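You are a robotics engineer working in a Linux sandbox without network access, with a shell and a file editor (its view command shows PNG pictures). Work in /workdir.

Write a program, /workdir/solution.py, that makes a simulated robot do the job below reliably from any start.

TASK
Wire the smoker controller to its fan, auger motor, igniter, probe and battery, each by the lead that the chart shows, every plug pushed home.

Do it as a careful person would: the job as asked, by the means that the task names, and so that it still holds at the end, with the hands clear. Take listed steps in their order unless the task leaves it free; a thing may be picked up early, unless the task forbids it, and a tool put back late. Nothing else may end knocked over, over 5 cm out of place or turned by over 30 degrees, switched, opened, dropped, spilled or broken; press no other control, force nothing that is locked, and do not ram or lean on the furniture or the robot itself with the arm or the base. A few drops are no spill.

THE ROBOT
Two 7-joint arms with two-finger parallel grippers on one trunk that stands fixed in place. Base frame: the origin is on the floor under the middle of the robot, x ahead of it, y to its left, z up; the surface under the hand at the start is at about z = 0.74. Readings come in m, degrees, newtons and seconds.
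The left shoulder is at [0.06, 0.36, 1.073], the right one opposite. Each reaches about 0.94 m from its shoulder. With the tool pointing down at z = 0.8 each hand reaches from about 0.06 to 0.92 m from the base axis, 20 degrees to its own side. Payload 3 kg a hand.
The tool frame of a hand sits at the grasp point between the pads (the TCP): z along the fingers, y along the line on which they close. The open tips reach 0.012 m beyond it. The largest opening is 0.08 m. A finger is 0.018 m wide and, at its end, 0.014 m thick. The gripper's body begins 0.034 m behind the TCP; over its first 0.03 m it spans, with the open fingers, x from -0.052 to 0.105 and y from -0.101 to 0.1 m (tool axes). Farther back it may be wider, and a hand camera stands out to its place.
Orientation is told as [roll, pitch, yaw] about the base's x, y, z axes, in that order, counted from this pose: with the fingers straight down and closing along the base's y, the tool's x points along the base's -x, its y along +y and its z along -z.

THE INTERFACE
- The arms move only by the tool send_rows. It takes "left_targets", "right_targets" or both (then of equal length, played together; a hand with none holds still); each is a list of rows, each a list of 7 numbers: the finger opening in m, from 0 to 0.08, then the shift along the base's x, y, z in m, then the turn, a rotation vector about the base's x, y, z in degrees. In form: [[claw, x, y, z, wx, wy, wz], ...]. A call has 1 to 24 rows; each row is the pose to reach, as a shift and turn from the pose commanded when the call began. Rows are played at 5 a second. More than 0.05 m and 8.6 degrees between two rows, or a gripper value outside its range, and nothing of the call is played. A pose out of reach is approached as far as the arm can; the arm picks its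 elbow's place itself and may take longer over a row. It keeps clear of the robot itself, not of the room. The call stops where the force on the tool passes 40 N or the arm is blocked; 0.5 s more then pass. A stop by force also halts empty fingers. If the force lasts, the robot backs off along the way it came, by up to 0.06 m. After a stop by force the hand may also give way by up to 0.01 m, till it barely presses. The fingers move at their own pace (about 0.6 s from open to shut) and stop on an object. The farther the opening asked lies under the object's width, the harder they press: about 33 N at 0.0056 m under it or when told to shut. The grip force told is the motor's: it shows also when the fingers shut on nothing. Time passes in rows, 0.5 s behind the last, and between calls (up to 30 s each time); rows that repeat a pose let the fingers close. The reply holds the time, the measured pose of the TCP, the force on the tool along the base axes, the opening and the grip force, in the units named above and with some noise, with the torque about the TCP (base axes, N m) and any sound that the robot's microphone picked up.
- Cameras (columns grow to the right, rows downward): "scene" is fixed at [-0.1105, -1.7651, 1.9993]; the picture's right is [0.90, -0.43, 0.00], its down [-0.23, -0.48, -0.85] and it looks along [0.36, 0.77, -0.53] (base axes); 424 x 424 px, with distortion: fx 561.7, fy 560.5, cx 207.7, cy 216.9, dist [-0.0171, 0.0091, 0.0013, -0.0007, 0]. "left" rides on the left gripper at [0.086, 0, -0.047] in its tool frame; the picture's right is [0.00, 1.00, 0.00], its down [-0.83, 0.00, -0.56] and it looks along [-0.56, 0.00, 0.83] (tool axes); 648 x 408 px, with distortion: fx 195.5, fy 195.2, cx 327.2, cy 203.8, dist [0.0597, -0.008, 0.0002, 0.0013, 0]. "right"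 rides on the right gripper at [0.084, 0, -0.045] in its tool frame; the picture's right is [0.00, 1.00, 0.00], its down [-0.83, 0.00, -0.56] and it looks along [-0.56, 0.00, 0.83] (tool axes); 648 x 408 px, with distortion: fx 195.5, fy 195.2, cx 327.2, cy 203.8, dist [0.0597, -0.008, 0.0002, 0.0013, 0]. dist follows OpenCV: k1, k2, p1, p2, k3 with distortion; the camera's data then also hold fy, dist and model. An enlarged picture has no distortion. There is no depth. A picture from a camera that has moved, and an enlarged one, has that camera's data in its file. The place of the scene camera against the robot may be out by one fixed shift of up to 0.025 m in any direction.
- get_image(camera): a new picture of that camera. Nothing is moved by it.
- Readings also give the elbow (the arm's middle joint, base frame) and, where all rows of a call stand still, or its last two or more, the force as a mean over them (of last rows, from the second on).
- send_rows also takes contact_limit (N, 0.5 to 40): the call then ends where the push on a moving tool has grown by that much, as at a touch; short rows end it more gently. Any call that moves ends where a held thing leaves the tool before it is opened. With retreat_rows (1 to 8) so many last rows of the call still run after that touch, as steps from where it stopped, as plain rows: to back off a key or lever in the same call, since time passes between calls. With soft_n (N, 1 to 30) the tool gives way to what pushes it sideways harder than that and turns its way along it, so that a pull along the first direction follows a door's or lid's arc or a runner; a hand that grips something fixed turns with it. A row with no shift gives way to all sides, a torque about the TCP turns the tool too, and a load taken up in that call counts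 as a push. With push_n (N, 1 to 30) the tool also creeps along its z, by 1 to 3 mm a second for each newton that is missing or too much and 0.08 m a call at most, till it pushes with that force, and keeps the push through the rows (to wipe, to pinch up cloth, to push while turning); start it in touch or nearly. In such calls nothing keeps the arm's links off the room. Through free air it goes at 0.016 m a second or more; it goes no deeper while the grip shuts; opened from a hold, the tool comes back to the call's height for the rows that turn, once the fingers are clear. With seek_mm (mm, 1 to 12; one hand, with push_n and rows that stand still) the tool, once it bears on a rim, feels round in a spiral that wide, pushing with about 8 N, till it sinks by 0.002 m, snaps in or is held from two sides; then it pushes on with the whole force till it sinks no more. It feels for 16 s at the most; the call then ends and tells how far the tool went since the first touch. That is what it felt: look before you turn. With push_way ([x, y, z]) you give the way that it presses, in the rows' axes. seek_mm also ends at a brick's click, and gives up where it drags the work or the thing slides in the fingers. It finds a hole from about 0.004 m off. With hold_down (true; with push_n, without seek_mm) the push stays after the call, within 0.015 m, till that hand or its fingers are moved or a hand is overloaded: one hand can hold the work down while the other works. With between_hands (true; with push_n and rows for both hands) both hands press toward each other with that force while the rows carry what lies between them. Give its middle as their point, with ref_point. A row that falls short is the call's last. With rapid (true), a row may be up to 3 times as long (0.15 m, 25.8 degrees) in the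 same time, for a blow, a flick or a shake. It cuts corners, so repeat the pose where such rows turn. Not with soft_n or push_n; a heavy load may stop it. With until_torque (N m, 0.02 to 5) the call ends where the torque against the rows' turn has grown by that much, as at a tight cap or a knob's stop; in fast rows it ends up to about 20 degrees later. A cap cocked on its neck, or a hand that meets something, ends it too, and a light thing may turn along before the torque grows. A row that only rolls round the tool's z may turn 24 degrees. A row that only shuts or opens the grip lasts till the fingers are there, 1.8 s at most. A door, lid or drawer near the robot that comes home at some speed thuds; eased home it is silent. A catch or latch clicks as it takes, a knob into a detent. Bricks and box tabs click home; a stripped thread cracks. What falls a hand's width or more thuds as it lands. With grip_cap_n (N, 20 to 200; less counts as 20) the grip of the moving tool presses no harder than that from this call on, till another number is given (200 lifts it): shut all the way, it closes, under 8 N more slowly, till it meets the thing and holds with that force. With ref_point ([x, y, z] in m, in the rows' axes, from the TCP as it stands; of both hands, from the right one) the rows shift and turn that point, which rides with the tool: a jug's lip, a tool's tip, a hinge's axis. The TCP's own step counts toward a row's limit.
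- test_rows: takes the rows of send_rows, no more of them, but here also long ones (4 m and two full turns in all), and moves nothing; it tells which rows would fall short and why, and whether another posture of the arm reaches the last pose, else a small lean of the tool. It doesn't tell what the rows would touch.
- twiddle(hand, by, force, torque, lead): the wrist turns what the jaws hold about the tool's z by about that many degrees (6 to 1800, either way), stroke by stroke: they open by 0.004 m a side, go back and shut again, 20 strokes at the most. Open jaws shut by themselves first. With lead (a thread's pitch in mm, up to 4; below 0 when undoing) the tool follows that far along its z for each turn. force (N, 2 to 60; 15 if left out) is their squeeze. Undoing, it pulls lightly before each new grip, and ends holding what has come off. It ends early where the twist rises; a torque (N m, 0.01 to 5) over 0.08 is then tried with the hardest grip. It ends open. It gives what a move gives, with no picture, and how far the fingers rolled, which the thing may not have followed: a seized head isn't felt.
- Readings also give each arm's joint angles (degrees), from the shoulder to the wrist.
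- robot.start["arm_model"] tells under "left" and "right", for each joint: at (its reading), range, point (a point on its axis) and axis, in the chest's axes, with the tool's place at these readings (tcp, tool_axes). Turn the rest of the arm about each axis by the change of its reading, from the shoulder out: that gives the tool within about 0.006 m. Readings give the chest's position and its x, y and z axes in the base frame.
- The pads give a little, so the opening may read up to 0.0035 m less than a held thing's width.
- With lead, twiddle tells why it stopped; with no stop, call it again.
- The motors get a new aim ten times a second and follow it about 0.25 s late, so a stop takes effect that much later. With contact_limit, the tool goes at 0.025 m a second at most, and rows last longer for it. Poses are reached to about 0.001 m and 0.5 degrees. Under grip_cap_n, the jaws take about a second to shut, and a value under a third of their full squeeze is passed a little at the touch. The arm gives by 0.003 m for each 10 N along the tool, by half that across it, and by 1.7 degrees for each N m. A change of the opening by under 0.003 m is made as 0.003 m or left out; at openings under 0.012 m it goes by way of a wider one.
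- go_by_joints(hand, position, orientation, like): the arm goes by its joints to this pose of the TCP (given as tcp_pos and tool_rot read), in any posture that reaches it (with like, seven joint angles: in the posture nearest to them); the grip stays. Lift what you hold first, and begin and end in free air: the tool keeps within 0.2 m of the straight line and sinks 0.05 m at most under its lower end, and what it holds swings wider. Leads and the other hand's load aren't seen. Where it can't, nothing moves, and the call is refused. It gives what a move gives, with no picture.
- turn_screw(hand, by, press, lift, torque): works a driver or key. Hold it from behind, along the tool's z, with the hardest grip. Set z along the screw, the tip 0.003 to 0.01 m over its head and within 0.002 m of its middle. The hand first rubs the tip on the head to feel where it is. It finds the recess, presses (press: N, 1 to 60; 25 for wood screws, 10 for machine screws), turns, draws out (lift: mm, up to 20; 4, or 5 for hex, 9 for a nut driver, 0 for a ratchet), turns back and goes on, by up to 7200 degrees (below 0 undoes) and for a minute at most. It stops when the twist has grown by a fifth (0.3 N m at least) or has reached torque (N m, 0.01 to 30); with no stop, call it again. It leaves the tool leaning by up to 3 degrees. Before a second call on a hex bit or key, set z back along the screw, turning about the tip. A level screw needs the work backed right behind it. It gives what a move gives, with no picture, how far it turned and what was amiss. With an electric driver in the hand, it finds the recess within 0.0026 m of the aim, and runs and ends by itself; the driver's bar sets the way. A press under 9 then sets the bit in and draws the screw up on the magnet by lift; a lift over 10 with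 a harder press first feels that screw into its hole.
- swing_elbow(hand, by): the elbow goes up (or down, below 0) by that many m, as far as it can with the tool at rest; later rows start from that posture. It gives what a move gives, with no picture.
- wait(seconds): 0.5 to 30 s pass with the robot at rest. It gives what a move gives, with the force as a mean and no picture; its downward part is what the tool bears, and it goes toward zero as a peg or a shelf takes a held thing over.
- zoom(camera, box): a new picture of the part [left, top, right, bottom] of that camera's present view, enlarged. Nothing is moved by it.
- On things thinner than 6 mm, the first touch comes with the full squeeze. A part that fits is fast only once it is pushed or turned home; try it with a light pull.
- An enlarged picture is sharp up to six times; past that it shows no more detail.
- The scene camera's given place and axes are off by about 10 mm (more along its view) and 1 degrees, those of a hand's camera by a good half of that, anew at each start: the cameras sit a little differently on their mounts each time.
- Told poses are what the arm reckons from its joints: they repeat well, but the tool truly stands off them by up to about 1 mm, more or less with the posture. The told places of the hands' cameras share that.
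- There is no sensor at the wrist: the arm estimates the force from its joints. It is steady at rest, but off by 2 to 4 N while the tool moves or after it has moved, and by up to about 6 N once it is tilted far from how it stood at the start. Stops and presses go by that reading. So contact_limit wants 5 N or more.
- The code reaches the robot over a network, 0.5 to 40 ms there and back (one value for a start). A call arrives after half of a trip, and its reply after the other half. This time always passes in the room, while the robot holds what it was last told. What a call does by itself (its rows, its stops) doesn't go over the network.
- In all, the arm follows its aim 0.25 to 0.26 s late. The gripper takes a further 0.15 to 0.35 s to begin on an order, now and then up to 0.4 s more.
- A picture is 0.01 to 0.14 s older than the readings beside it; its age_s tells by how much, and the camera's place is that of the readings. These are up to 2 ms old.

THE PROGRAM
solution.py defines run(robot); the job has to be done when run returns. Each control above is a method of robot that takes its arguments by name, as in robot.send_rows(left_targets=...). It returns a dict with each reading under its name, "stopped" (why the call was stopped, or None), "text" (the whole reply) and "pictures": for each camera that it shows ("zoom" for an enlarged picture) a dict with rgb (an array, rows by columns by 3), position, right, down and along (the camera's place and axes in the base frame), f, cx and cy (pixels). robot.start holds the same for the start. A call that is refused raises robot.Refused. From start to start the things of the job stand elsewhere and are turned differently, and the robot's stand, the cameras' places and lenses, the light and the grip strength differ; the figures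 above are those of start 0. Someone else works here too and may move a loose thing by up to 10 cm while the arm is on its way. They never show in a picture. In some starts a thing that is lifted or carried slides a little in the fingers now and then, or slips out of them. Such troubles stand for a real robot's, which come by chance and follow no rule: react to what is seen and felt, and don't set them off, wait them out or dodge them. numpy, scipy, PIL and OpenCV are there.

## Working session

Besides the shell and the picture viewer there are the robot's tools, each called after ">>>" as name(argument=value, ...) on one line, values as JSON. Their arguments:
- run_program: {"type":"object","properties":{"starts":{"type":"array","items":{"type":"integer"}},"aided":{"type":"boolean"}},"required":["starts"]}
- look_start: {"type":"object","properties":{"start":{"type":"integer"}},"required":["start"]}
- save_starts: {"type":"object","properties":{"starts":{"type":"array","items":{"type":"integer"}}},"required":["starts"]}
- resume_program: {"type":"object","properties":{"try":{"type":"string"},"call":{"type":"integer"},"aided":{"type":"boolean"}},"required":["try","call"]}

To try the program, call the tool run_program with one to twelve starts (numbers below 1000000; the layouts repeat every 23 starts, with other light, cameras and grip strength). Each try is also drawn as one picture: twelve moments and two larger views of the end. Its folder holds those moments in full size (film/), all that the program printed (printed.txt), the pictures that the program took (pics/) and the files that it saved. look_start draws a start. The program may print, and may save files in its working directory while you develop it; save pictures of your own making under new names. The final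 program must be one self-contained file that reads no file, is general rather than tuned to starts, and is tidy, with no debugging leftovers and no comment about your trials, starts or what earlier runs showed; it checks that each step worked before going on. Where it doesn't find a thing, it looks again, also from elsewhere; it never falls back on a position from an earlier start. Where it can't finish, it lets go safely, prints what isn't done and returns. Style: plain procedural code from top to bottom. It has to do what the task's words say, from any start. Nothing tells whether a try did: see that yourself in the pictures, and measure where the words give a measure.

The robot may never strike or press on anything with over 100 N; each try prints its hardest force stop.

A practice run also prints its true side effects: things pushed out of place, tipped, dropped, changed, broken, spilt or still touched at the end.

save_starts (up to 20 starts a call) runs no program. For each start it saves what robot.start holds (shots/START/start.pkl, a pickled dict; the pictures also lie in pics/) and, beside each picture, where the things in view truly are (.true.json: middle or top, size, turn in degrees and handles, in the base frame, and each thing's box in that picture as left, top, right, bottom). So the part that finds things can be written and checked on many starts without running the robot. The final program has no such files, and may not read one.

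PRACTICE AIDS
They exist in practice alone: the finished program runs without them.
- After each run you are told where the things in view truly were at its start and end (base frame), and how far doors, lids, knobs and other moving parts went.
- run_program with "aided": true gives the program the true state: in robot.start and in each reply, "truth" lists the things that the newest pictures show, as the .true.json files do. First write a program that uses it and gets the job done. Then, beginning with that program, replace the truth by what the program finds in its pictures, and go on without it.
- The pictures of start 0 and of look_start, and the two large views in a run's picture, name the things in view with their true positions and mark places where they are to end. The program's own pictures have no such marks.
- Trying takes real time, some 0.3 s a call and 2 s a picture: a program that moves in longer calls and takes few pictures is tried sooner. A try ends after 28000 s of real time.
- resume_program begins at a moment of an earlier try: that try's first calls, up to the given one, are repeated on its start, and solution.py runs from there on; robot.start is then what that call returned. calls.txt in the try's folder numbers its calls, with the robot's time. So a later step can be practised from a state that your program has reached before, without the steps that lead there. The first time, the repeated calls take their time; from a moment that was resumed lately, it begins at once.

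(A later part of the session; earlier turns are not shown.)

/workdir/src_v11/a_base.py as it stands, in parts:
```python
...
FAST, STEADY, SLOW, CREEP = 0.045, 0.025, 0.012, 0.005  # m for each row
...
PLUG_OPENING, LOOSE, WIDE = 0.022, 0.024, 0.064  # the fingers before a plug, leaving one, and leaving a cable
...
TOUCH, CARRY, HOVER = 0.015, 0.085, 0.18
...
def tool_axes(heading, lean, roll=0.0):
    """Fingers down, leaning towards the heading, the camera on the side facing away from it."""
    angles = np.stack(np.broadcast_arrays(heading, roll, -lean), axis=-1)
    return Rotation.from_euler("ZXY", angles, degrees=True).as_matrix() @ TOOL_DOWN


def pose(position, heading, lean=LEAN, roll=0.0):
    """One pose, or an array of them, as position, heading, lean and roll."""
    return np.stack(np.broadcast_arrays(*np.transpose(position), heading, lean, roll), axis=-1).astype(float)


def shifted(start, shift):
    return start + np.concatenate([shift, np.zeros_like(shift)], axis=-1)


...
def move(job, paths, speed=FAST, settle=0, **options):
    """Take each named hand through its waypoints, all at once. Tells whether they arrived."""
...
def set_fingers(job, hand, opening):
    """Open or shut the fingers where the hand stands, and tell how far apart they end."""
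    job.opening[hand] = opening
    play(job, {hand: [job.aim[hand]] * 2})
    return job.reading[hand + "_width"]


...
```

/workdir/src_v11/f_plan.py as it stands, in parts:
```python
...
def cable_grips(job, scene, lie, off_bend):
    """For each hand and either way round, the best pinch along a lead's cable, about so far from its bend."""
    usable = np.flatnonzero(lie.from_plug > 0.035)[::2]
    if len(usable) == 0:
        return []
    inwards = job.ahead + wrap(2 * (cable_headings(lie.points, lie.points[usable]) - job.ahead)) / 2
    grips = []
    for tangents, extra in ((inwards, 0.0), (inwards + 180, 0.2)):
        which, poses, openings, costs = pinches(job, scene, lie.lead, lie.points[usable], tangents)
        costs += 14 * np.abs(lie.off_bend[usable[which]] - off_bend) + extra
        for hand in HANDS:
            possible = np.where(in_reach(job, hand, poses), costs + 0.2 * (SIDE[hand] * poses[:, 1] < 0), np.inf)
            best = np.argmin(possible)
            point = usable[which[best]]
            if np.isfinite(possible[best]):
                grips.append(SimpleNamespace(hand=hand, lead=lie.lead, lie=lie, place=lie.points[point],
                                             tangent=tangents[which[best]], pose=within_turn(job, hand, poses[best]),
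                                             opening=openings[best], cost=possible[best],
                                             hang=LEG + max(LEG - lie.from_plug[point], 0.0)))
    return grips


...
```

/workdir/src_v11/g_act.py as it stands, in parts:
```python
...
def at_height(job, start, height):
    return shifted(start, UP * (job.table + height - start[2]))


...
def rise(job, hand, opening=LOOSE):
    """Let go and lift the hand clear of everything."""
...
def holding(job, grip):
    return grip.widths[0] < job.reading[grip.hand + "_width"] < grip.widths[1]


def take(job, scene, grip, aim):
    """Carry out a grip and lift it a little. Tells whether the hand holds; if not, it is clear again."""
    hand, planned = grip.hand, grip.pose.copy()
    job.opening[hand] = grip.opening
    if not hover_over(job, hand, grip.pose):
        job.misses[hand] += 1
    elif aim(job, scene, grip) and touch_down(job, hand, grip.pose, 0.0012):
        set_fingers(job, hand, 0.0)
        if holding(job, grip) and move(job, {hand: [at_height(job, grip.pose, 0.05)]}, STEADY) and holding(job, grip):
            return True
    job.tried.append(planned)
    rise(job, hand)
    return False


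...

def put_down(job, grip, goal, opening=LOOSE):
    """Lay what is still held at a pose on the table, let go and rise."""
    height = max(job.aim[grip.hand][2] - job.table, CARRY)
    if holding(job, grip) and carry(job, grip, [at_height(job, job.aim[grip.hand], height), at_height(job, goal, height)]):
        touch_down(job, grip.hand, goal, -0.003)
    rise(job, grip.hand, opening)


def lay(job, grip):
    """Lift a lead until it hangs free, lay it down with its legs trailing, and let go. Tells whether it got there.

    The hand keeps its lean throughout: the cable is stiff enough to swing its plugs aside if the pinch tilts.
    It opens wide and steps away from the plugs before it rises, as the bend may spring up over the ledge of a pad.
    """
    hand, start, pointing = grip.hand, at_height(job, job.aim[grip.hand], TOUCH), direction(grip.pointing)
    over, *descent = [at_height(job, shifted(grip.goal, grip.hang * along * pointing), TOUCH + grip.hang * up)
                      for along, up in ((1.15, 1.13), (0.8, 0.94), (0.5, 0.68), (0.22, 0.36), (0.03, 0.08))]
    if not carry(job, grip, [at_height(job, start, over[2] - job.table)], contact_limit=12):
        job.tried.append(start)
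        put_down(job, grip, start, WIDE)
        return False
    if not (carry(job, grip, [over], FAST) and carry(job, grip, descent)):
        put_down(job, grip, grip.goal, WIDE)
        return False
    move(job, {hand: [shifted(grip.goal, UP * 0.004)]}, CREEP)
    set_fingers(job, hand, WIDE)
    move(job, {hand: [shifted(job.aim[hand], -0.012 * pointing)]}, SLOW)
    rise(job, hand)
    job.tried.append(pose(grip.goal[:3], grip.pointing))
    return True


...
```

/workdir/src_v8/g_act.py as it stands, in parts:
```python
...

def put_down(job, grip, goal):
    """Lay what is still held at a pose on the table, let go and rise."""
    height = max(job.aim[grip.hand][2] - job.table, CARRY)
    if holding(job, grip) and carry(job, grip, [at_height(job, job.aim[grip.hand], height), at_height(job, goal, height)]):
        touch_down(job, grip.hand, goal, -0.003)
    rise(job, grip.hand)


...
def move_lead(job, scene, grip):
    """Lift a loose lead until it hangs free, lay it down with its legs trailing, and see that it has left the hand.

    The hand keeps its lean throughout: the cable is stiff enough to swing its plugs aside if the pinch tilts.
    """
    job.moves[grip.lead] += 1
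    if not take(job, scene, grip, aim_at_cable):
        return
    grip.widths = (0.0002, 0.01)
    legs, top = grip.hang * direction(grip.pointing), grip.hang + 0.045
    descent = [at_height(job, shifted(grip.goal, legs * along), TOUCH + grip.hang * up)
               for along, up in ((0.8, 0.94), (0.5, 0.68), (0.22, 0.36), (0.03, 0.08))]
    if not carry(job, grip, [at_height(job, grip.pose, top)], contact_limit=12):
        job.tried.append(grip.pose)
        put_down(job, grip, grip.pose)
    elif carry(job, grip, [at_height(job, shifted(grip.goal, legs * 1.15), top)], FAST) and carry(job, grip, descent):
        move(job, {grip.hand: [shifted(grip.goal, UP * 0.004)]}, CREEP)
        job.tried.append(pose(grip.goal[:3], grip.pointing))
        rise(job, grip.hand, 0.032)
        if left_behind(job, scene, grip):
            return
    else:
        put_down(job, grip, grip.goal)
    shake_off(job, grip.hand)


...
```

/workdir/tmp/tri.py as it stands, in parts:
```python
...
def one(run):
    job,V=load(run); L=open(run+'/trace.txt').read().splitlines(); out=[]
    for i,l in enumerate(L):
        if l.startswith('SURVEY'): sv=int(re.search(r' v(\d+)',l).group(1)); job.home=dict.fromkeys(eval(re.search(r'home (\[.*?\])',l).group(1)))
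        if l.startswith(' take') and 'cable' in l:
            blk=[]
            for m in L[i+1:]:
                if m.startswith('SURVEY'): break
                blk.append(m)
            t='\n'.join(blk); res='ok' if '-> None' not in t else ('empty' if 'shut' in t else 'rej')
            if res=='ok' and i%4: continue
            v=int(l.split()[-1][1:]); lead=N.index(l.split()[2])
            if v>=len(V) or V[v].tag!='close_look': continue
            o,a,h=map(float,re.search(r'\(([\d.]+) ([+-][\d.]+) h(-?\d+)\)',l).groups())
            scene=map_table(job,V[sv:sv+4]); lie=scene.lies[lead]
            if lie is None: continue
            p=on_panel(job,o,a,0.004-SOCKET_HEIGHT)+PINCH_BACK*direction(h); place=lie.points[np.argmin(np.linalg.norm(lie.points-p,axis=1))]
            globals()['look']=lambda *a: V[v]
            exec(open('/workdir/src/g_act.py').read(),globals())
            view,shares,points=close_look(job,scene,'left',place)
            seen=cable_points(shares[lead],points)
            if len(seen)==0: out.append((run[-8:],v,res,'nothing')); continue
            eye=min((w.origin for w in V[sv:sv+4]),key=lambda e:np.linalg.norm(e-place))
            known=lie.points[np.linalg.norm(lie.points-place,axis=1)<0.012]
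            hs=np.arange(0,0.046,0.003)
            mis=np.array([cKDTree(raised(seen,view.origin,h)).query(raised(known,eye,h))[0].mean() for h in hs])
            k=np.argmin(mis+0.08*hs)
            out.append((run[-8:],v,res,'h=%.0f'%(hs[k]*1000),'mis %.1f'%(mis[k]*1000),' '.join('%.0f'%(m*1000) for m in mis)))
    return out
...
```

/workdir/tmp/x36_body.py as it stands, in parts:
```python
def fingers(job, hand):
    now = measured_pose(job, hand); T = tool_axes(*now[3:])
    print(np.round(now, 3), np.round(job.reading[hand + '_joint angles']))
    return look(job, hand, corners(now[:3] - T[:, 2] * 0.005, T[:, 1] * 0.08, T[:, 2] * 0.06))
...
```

View /workdir/tmp/m.png

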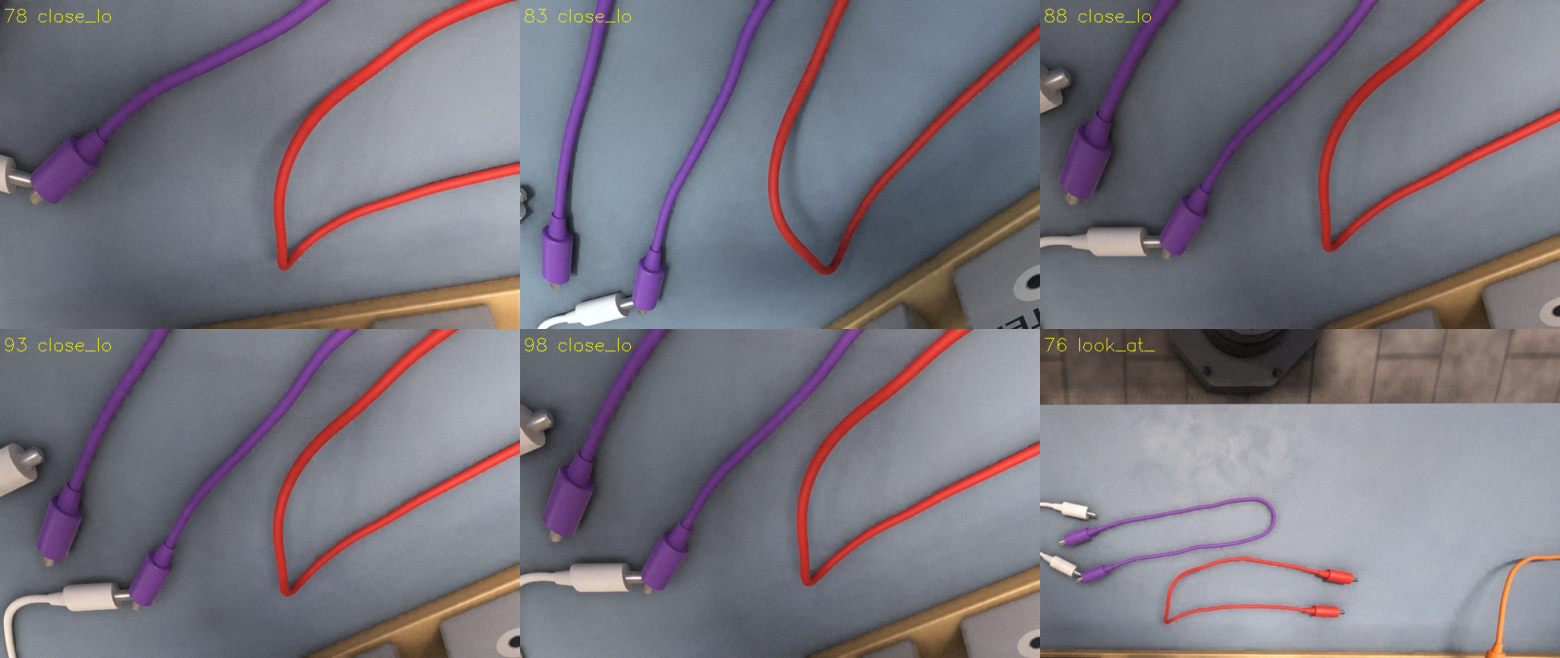

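```bash
cd /workdir; python3 - <<'E'
p='src/g_act.py'; s=open(p).read()
s=s.replace('''def take(job, scene, grip, aim):''','''def shut_on(job, grip):
    """Shut the fingers. If they meet nothing, try at other heights: a cable may arch over the table."""
    hand, opening, first = grip.hand, job.opening[grip.hand], grip.pose[2] - job.table - TOUCH
    along = tool_axes(*grip.pose[3:])[:, 2]
    for rise_by in sorted(np.array([0.002, 0.014, 0.027]) - first, key=abs)[1:]:
        if set_fingers(job, hand, 0.0) > 0.0008:
            return
        set_fingers(job, hand, opening)
        move(job, {hand: [shifted(grip.pose, along * rise_by / along[2])]}, CREEP, contact_limit=15)
    set_fingers(job, hand, 0.0)


def take(job, scene, grip, aim):''')
s=s.replace('''        set_fingers(job, hand, 0.0)
        if holding(job, grip) and move(job, {hand: [at_height(job, grip.pose, 0.05)]}''','''        shut_on(job, grip)
        if holding(job, grip) and move(job, {hand: [at_height(job, grip.pose, 0.05)]}''')
s=s.replace("def put_down(job, grip, goal, opening=LOOSE):","def put_down(job, grip, goal):")
s=s.replace("    rise(job, grip.hand, opening)\n","    rise(job, grip.hand, WIDE)\n")
s=s.replace("put_down(job, grip, start, WIDE)","put_down(job, grip, start)").replace("put_down(job, grip, grip.goal, WIDE)","put_down(job, grip, grip.goal)")
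open(p,'w').write(s)
p='src/f_plan.py'; s=open(p).read()
s=s.replace('''        costs += 14 * np.abs(lie.off_bend[usable[which]] - off_bend) + extra
''','''        off = lie.off_bend[usable[which]]
        costs += 14 * np.abs(off - off_bend) + 60 * np.maximum(off - 0.05, 0) + extra
''')
open(p,'w').write(s)
E
cat src/b_panel.py src/c_chart.py; awk 'length>120 {print FILENAME": "FNR": "length}' src/*.py | wc -l; python3 -m pyflakes --version; python3 -m black --version
```

```text
# ---------------------------------------------------------------- the sockets

def find_rings(view, middle, left, reach, height, step=0.0005, least=0.8):
    """Pixels of the socket rings on the upright plane through middle that runs along left."""
    corner = middle + left * reach + UP * height
    plane = grid(corner, -left * step, -UP * step, int(2 * reach / step), int(2 * height / step))
    image, inside = resample(view, plane)
    grey = image.astype(np.float32).mean(axis=2)
    half = int(np.ceil(RING_RADIUS / step))
    radius = np.hypot(*np.mgrid[-half:half + 1, -half:half + 1]) * step
    window = (radius < RING_RADIUS - 0.0015).astype(np.float32)
    window /= window.sum()
    pattern = np.clip((radius - HOLE_RADIUS) / 0.0016 + 0.5, 0, 1)
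    pattern -= (pattern * window).sum()
    pattern = (pattern * window / np.sqrt((pattern ** 2 * window).sum())).astype(np.float32)
    mean = cv2.filter2D(grey, -1, window)
    spread = np.sqrt(np.maximum(cv2.filter2D(grey * grey, -1, window) - mean * mean, 0) + (0.04 * mean + 1) ** 2)
    score = cv2.filter2D(grey, -1, pattern) / spread
    score[~ndimage.minimum_filter(inside, 2 * half + 1, mode="constant")] = 0
    found = []
    for row, column in np.argwhere((score > least) & (score == ndimage.maximum_filter(score, 2 * half))):
        right, down = ((a - c) / (2 * (a - 2 * b + c)) for a, b, c in
                       (score[row, column - 1:column + 2], score[row - 1:row + 2, column]))
        found.append(plane[row, column] - (left * right + UP * down) * step)
    return project(view, np.array(found).reshape(-1, 3))


def row_of_five(view, pixels, height):
    """The five evenly spaced rings of the controller, from left to right, or None."""
    points = on_plane(view, pixels, UP * height, UP)
    best, best_error = None, 0.004
    for i, j in combinations(np.argsort(-points[:, 1]), 2):
        span = points[j] - points[i]
        if abs(np.linalg.norm(span) / (4 * SOCKET_PITCH) - 1) < 0.12 and abs(span[0]) < 0.5 * abs(span[1]):
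            gaps = np.linalg.norm(points[i] + np.outer(np.linspace(0, 1, 5), span) - points[:, None], axis=2)
            if gaps.min(axis=0).max() < best_error:
                best, best_error = pixels[gaps.argmin(axis=0)], gaps.min(axis=0).max()
    return best


def set_panel(job, sockets):
    """The panel's frame from its sockets, of which the controller's are the first five."""
    left = np.linalg.svd(sockets[:, :2] - sockets[:, :2].mean(axis=0))[2][0]
    job.left = np.r_[left * np.sign(left[1]), 0.0]
    job.inward = np.cross(job.left, UP)
    job.ahead = heading_of(job.inward)
    job.middle = sockets[:5].mean(axis=0)
    job.table = job.middle[2] - SOCKET_HEIGHT
    job.sockets = sockets


def on_panel(job, out, left, up):
    """The point that lies so far in front of, to the left of and above the controller's middle socket."""
    return job.middle + np.stack(np.broadcast_arrays(out, left, up), axis=-1) @ [-job.inward, job.left, UP]


def panel_place(job, points):
    """How far points lie in front of, to the left of and above the controller's middle socket."""
    shift = points - job.middle
    return -shift @ job.inward, shift @ job.left, shift[..., 2]


def find_controller(job):
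    """Look along the table, from several places if need be, for the controller's row of sockets."""
    height = TABLE_GUESS + SOCKET_HEIGHT
    across = np.array([0.0, 1.0, 0.0])
    for x, y, z in ((0.62, 0.0, 1.02), (0.58, 0.12, 0.96), (0.58, -0.12, 0.96), (0.50, 0.0, 1.0)):
        move(job, {hand: [pose([x, y + 0.22 * SIDE[hand], z], 0, 35)] for hand in HANDS}, settle=1)
        for offset in (0.04, 0.2, -0.12):
            for hand in HANDS:
                middle = np.array([x + 0.18, y + offset * SIDE[hand], height])
                view = look(job, hand, corners(middle, across * 0.21, UP * 0.08))
                row = row_of_five(view, find_rings(view, middle, across, 0.3, 0.1, 0.0008, 0.7), height)
                if row is not None:
                    set_panel(job, on_plane(view, row, UP * height, UP))
                    return
    raise CannotFinish("the controller was not found")


def adjust(job, sightings, sockets, caution):
    """Fit the sockets' places and both cameras' mounts to sightings (view, socket numbers, pixels)."""
    def misses(values):
        points, errors = values[12:].reshape(-1, 3), dict(zip(HANDS, values[:12].reshape(2, 6)))
        parts = [values[:12] * caution, (points - sockets).ravel() * 0.002,
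                 (points[:, 2] - points[:5, 2].mean()) * 0.1]
        for view, numbers, pixels in sightings:
            place_camera(view, errors[view.hand])
            scale = np.linalg.norm(points[numbers] - view.origin, axis=1, keepdims=True) / view.focal
            parts.append(((project(view, points[numbers]) - pixels) * scale).ravel())
        return np.concatenate(parts) * 1000

    guess = np.r_[job.mount["left"].error, job.mount["right"].error, sockets.ravel()]
    values = least_squares(misses, guess, loss="soft_l1", f_scale=0.3, x_scale=0.01).x
    for hand, error in zip(HANDS, values[:12].reshape(2, 6)):
        job.mount[hand].error = error
    set_panel(job, values[12:].reshape(-1, 3))
    return np.percentile(np.abs(misses(values)[12 + 4 * len(sockets):]), 90) / 1000


def device_sockets(job, rings, gate):
    """Places in the controller's row, besides its own sockets, where several views show a ring."""
    points = np.vstack([on_plane(view, pixels, job.middle, job.inward) for view, pixels in rings])
    points = points[(np.abs(points[:, 2] - job.middle[2]) < gate)
                    & (np.abs((points - job.middle) @ job.left) > 2.8 * SOCKET_PITCH)]
    points = points[np.argsort(-points @ job.left)]
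    groups = np.split(points, np.flatnonzero(-np.diff(points @ job.left) > 0.025) + 1)
    return np.array([np.median(group, axis=0) for group in groups if len(group) >= 3]).reshape(-1, 3)


def fit_panel(job, rings):
    """Match the rings seen to sockets and fit, ever more strictly. Tells whether all ten agree well."""
    rows = [(view, row_of_five(view, pixels, job.middle[2])) for view, pixels in rings]
    rows = [(view, np.arange(5), row) for view, row in rows if row is not None]
    if len({view.hand for view, _, _ in rows}) < 2:
        return False
    miss = adjust(job, rows, job.sockets[:5], 0.06)
    for gate in (0.019, 0.014, 0.006):
        for view, _ in rings:
            place_camera(view, job.mount[view.hand].error)
        sockets = np.vstack([job.sockets[:5], device_sockets(job, rings, gate)])
        sightings = []
        for view, pixels in rings:
            gaps = np.linalg.norm(on_plane(view, pixels, job.middle, job.inward)[:, None] - sockets, axis=2)
            near, numbers = np.nonzero(gaps < gate)
            sightings.append((view, numbers, pixels[near]))
        miss = adjust(job, sightings, sockets, 0.02)
    return len(job.sockets) == 10 and miss < 0.001


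def calibrate(job):
    """See the sockets from differently turned hands; that gives their places and the cameras' mounts."""
    stations = [(0.14, 0.22, 0.13, 25, 30, 0), (0.10, 0.21, 0.16, 35, 0, 0), (0.10, 0.21, 0.13, 0, 15, 24),
                (0.09, 0.23, 0.08, -20, 30, 0), (0.13, 0.22, 0.12, 20, 28, -24)]
    rings = []
    for extra in (0.0, 0.03, -0.02):
        for out, aside, up, turn, lean, roll in stations:
            move(job, {hand: [pose(on_panel(job, out + abs(extra), (aside + extra) * side, up),
                                   job.ahead - turn * side, lean, roll * side)]
                       for hand, side in SIDE.items()}, settle=1)
            for hand, side in SIDE.items():
                for aside, reach in ((0.0, 0.12), (0.3 * side, 0.18)):
                    middle = on_panel(job, 0, aside, 0)
                    view = look(job, hand, corners(middle, job.left * reach, UP * 0.045))
                    rings.append((view, find_rings(view, middle, job.left, reach + 0.04, 0.04)))
        if fit_panel(job, rings):
            return [view for view, _ in rings]
    raise CannotFinish("the ten sockets were not found")


# ---------------------------------------------------------------- labels and chart

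def word_scores(image, heights):
    """How well each port's name, light on dark or dark on light, fits somewhere in a picture."""
    grey = cv2.GaussianBlur(image.astype(np.float32).mean(axis=2), (0, 0), 1.2)
    scores = np.zeros(len(PORTS))
    for number, word in enumerate(PORTS):
        canvas = cv2.putText(np.zeros((80, 400), np.uint8), word, (10, 62), cv2.FONT_HERSHEY_SIMPLEX, 2, 255, 7)
        x, y, width, height = cv2.boundingRect(canvas)
        for size, stretch in product(heights, np.arange(0.9, 1.32, 0.04)):
            shape = cv2.resize(canvas[y:y + height, x:x + width].astype(np.float32),
                               (int(size * stretch * width / height), size), interpolation=cv2.INTER_AREA)
            shape = cv2.GaussianBlur(np.pad(shape, ((2, 2), (4, 4))), (0, 0), 1.2)
            if shape.shape[1] < grey.shape[1]:
                fit = np.abs(cv2.matchTemplate(grey, shape, cv2.TM_CCOEFF_NORMED)).max()
                scores[number] = max(scores[number], fit)
    return scores


def match_words(scores):
    """For each port, the picture that shows its name; None if a name is not clearly there."""
    ports, pictures = linear_sum_assignment(-np.transpose(scores))
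    return pictures if np.asarray(scores)[pictures, ports].min() > 0.7 else None


def read_labels(job, views):
    """For each port, the numbers of the controller's socket and of the device's socket with its name."""
    scores = []
    for socket in job.sockets:
        plane = grid(socket + job.left * 0.032 + UP * 0.025, -job.left * 0.0005, -UP * 0.0005, 128, 34)
        showing = sorted((view for view in views if resample(view, plane)[1].all()),
                         key=lambda view: np.linalg.norm(socket - view.origin) / view.focal
                         / (unit(socket - view.origin) @ job.inward) ** 2)
        scores.append(np.max([word_scores(resample(view, plane)[0], range(13, 24, 2)) for view in showing[:3]], axis=0))
    controller, devices = match_words(scores[:5]), match_words(scores[5:])
    if controller is None or devices is None:
        raise CannotFinish("the labels of the sockets could not be read")
    return [[int(a), int(b) + 5] for a, b in zip(controller, devices)]


def chroma(ratio):
    """The tint of a colour that is given as a ratio to its ground, as a complex number."""
    return ratio @ np.exp(2j * np.pi / 3 * np.arange(3)) / np.maximum(ratio.sum(axis=-1), 0.3)


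def find_bars(image):
    """The left and right ends of the chart's coloured bars in an upright picture, from top to bottom."""
    smooth = cv2.GaussianBlur(image, (0, 0), 1.0)
    tint = np.abs(chroma((smooth + 6.0) / (cv2.medianBlur(smooth, 41) + 6.0)))
    labels, _ = ndimage.label(cv2.morphologyEx(np.uint8(tint > 0.13), cv2.MORPH_OPEN, np.ones((2, 7), np.uint8)))
    bars = []
    for number, (rows, columns) in enumerate(ndimage.find_objects(labels), 1):
        y, x = np.nonzero(labels[rows, columns] == number)
        if 60 < x.max() < 300 and 0.015 < len(x) / x.max() ** 2 < 0.12:
            ends = np.array([0, x.max()])
            bars.append(np.c_[ends + columns.start, np.polyval(np.polyfit(x, y, 1), ends) + rows.start])
    stacks = [[bar for bar in bars if (np.abs(bar - other) < (other[1, 0] - other[0, 0]) * np.array([0.35, 0.9])).all()]
              for other in bars]
    return np.array(sorted(max(stacks, key=len, default=[]), key=lambda bar: bar[0, 1]))


def chart_colours(image):
    """For each port, the colour of the bar beside its name, as a ratio to the paper; or None."""
    bars = find_bars(image)
    if len(bars) < 3:
        return None
    gaps = np.diff(bars[:, :, 1].mean(axis=1))
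    rows = np.r_[0, np.cumsum(np.round(gaps / max(gaps.min(), 5)))]
    flat = np.array([[(120 + 160 * end, 34 * (row + 2.5)) for end in (0, 1)] for row in rows])
    mapping = cv2.findHomography(bars.reshape(-1, 2), flat.reshape(-1, 2))[0]
    if mapping is None:
        return None
    strips = cv2.warpPerspective(image, mapping, (280, 34 * 9), borderMode=cv2.BORDER_REPLICATE).reshape(9, 34, 280, 3)
    found = match_words([word_scores(strip[:, :124], range(13, 20, 2)) for strip in strips])
    if found is None or np.ptp(found) != len(PORTS) - 1:
        return None
    paper = np.median(strips[found, :8, 124:136], axis=(0, 1, 2))
    return [(np.median(strips[row, 16:19, 130:270], axis=(0, 1)) + 1) / (paper + 1) for row in found]


def read_chart(job):
    """Look behind the panel, from several places if need be, and read the colour of each port's lead."""
    for out, aside, up in ((0.17, 0.2, 0.28), (0.12, 0.16, 0.33), (0.2, 0.3, 0.25)):
        move(job, {hand: [pose(on_panel(job, out, aside * side, up), job.ahead, 35)] for hand, side in SIDE.items()},
             settle=1)
        for offset, hand in product((0.06, 0.26, -0.14, 0.46, -0.34), HANDS):
            middle = on_panel(job, -0.28, offset, 0.1)
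            view = look(job, hand, corners(middle, job.left * 0.3, UP * 0.17))
            plane = grid(middle + job.left * 0.3 + UP * 0.17, -job.left * 0.001, -UP * 0.001, 600, 340)
            colours = chart_colours(resample(view, plane)[0])
            if colours is not None:
                return colours
    raise CannotFinish("the chart could not be read")
24
python3.13: No module named pyflakes
python3.13: No module named black
```

```bash
cd /workdir && wc -l src/*.py && awk 'length>120 {print FILENAME": "FNR": "$0}' src/*.py
```

```text
  258 src/a_base.py
  149 src/b_panel.py
   95 src/c_chart.py
  209 src/d_table.py
  294 src/f_plan.py
  260 src/g_act.py
  133 src/h_insert.py
  117 src/z_run.py
 1515 total
src/d_table.py: 56:     job.free = (near, near + 0.004 * (depth - 1), left - 0.004 * (np.argmin(sums) + 4), left - 0.004 * (np.argmax(sums) - 4))
src/d_table.py: 67:     weights = sum(weight * part / part.sum() for weight, part in ((0.75, body), (0.25, tail), (-0.35, front), (-1.0, around)))
src/d_table.py: 191:     scene.lies = [trace_lead(job, scene, lead) if len(open_sockets(job, lead)) == 2 else None for lead in range(len(PORTS))]
src/d_table.py: 206:     return [look(job, hand, corners(on_panel(job, 0.16, aside * side, -SOCKET_HEIGHT), job.left * 0.19, job.inward * 0.16))
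src/f_plan.py: 64:     along, across = (values.ravel() for values in np.meshgrid(np.linspace(-length, length, 5), np.linspace(inner, outer, 7)))
src/f_plan.py: 66:     return sum(map_value(job, image, poses[:, None, :3] + along[:, None] * ahead + side * across[:, None] * aside).mean(axis=1)
src/f_plan.py: 113:     rest = 0.8 * tried_before(job, poses) + 0.5 * np.maximum(1 - map_value(job, own, places[which]), 0) + 0.0007 * skews ** 2
src/f_plan.py: 186:     costs = 40 * np.maximum(READY - panel_place(job, bends)[0], 0) + 0.06 * np.abs(np.abs(wrap(pointings - job.ahead)) - 90)
src/f_plan.py: 204:         costs += (6 if earlier == job.lead else 0.8 * (earlier < lead)) * (inside.mean(axis=1) + 0.3 * (inside[:, 0] + near))
src/f_plan.py: 232:     allowed = in_reach(job, grip.hand, poses) & in_reach(job, grip.hand, starts) & (clearance(job, poses, job.home) > 0.02)
src/f_plan.py: 286:     out, left = (values.ravel() for values in np.meshgrid(np.arange(-0.03, 0.016, 0.015), np.arange(-0.03, 0.031, 0.015)))
src/g_act.py: 58:     grips = near and [better for better in plug_grips(job, scene, max(near, key=lambda plug: plug.score), grip.socket, 0.002)
src/g_act.py: 154:     if holding(job, grip) and carry(job, grip, [at_height(job, job.aim[grip.hand], height), at_height(job, goal, height)]):
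src/g_act.py: 205:     costs = (8 * covered(job, scene.shares.max(axis=0), poses, 0.0, 0.017) + 10 * lie.off_bend + tried_before(job, poses)
src/g_act.py: 206:              + 10 * covered(job, other_leads(scene.shares, lie.lead), shifted(poses, -0.05 * job.inward), 0.0, 0.02, 0.05))
src/g_act.py: 224:     """Pinch a lead that hangs over the front edge and slide it on to the table. Tells whether there was a grip for that."""
src/g_act.py: 227:         grip.goal[3] += np.clip(wrap(heading_of(grip.goal[:3] - lie.ends) - heading_of(grip.pose[:3] - lie.ends)), -20, 20)
src/g_act.py: 231:                 move(job, {grip.hand: [at_height(job, grip.goal, 0.03), shifted(grip.goal, UP * 0.004)]}, CREEP, contact_limit=10)
src/g_act.py: 244:     costs = (20 * np.linalg.norm(poses[:, :3] - lie.ends, axis=1) + np.where(clearance(job, poses, job.home) < 0.01, np.inf, 0)
src/h_insert.py: 23:     """Push the held plug while the hand leans more by so many degrees, about the socket. Tells whether it snapped home."""
src/h_insert.py: 75:             rock(job, grip, np.clip(-force_on(job, hand) @ job.inward, PUSH, HARD_PUSH), 0.7 * (LEAN - 4 - job.aim[hand][4]))
src/h_insert.py: 110:         if holding(job, grip) and move(job, {hand: [shifted(grip.home, -job.inward * 0.026)]}, CREEP) and holding(job, grip):
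src/h_insert.py: 123:     move(job, {hand: [pose(on_panel(job, 0.12, 0.22 * side, 0.13), job.ahead, 25)] for hand, side in SIDE.items()}, settle=1)
src/z_run.py: 16:     above = {lie.lead: [other.lead for other in loose if other is not lie and lies_on(job, scene, other, lie)] for lie in loose}
```

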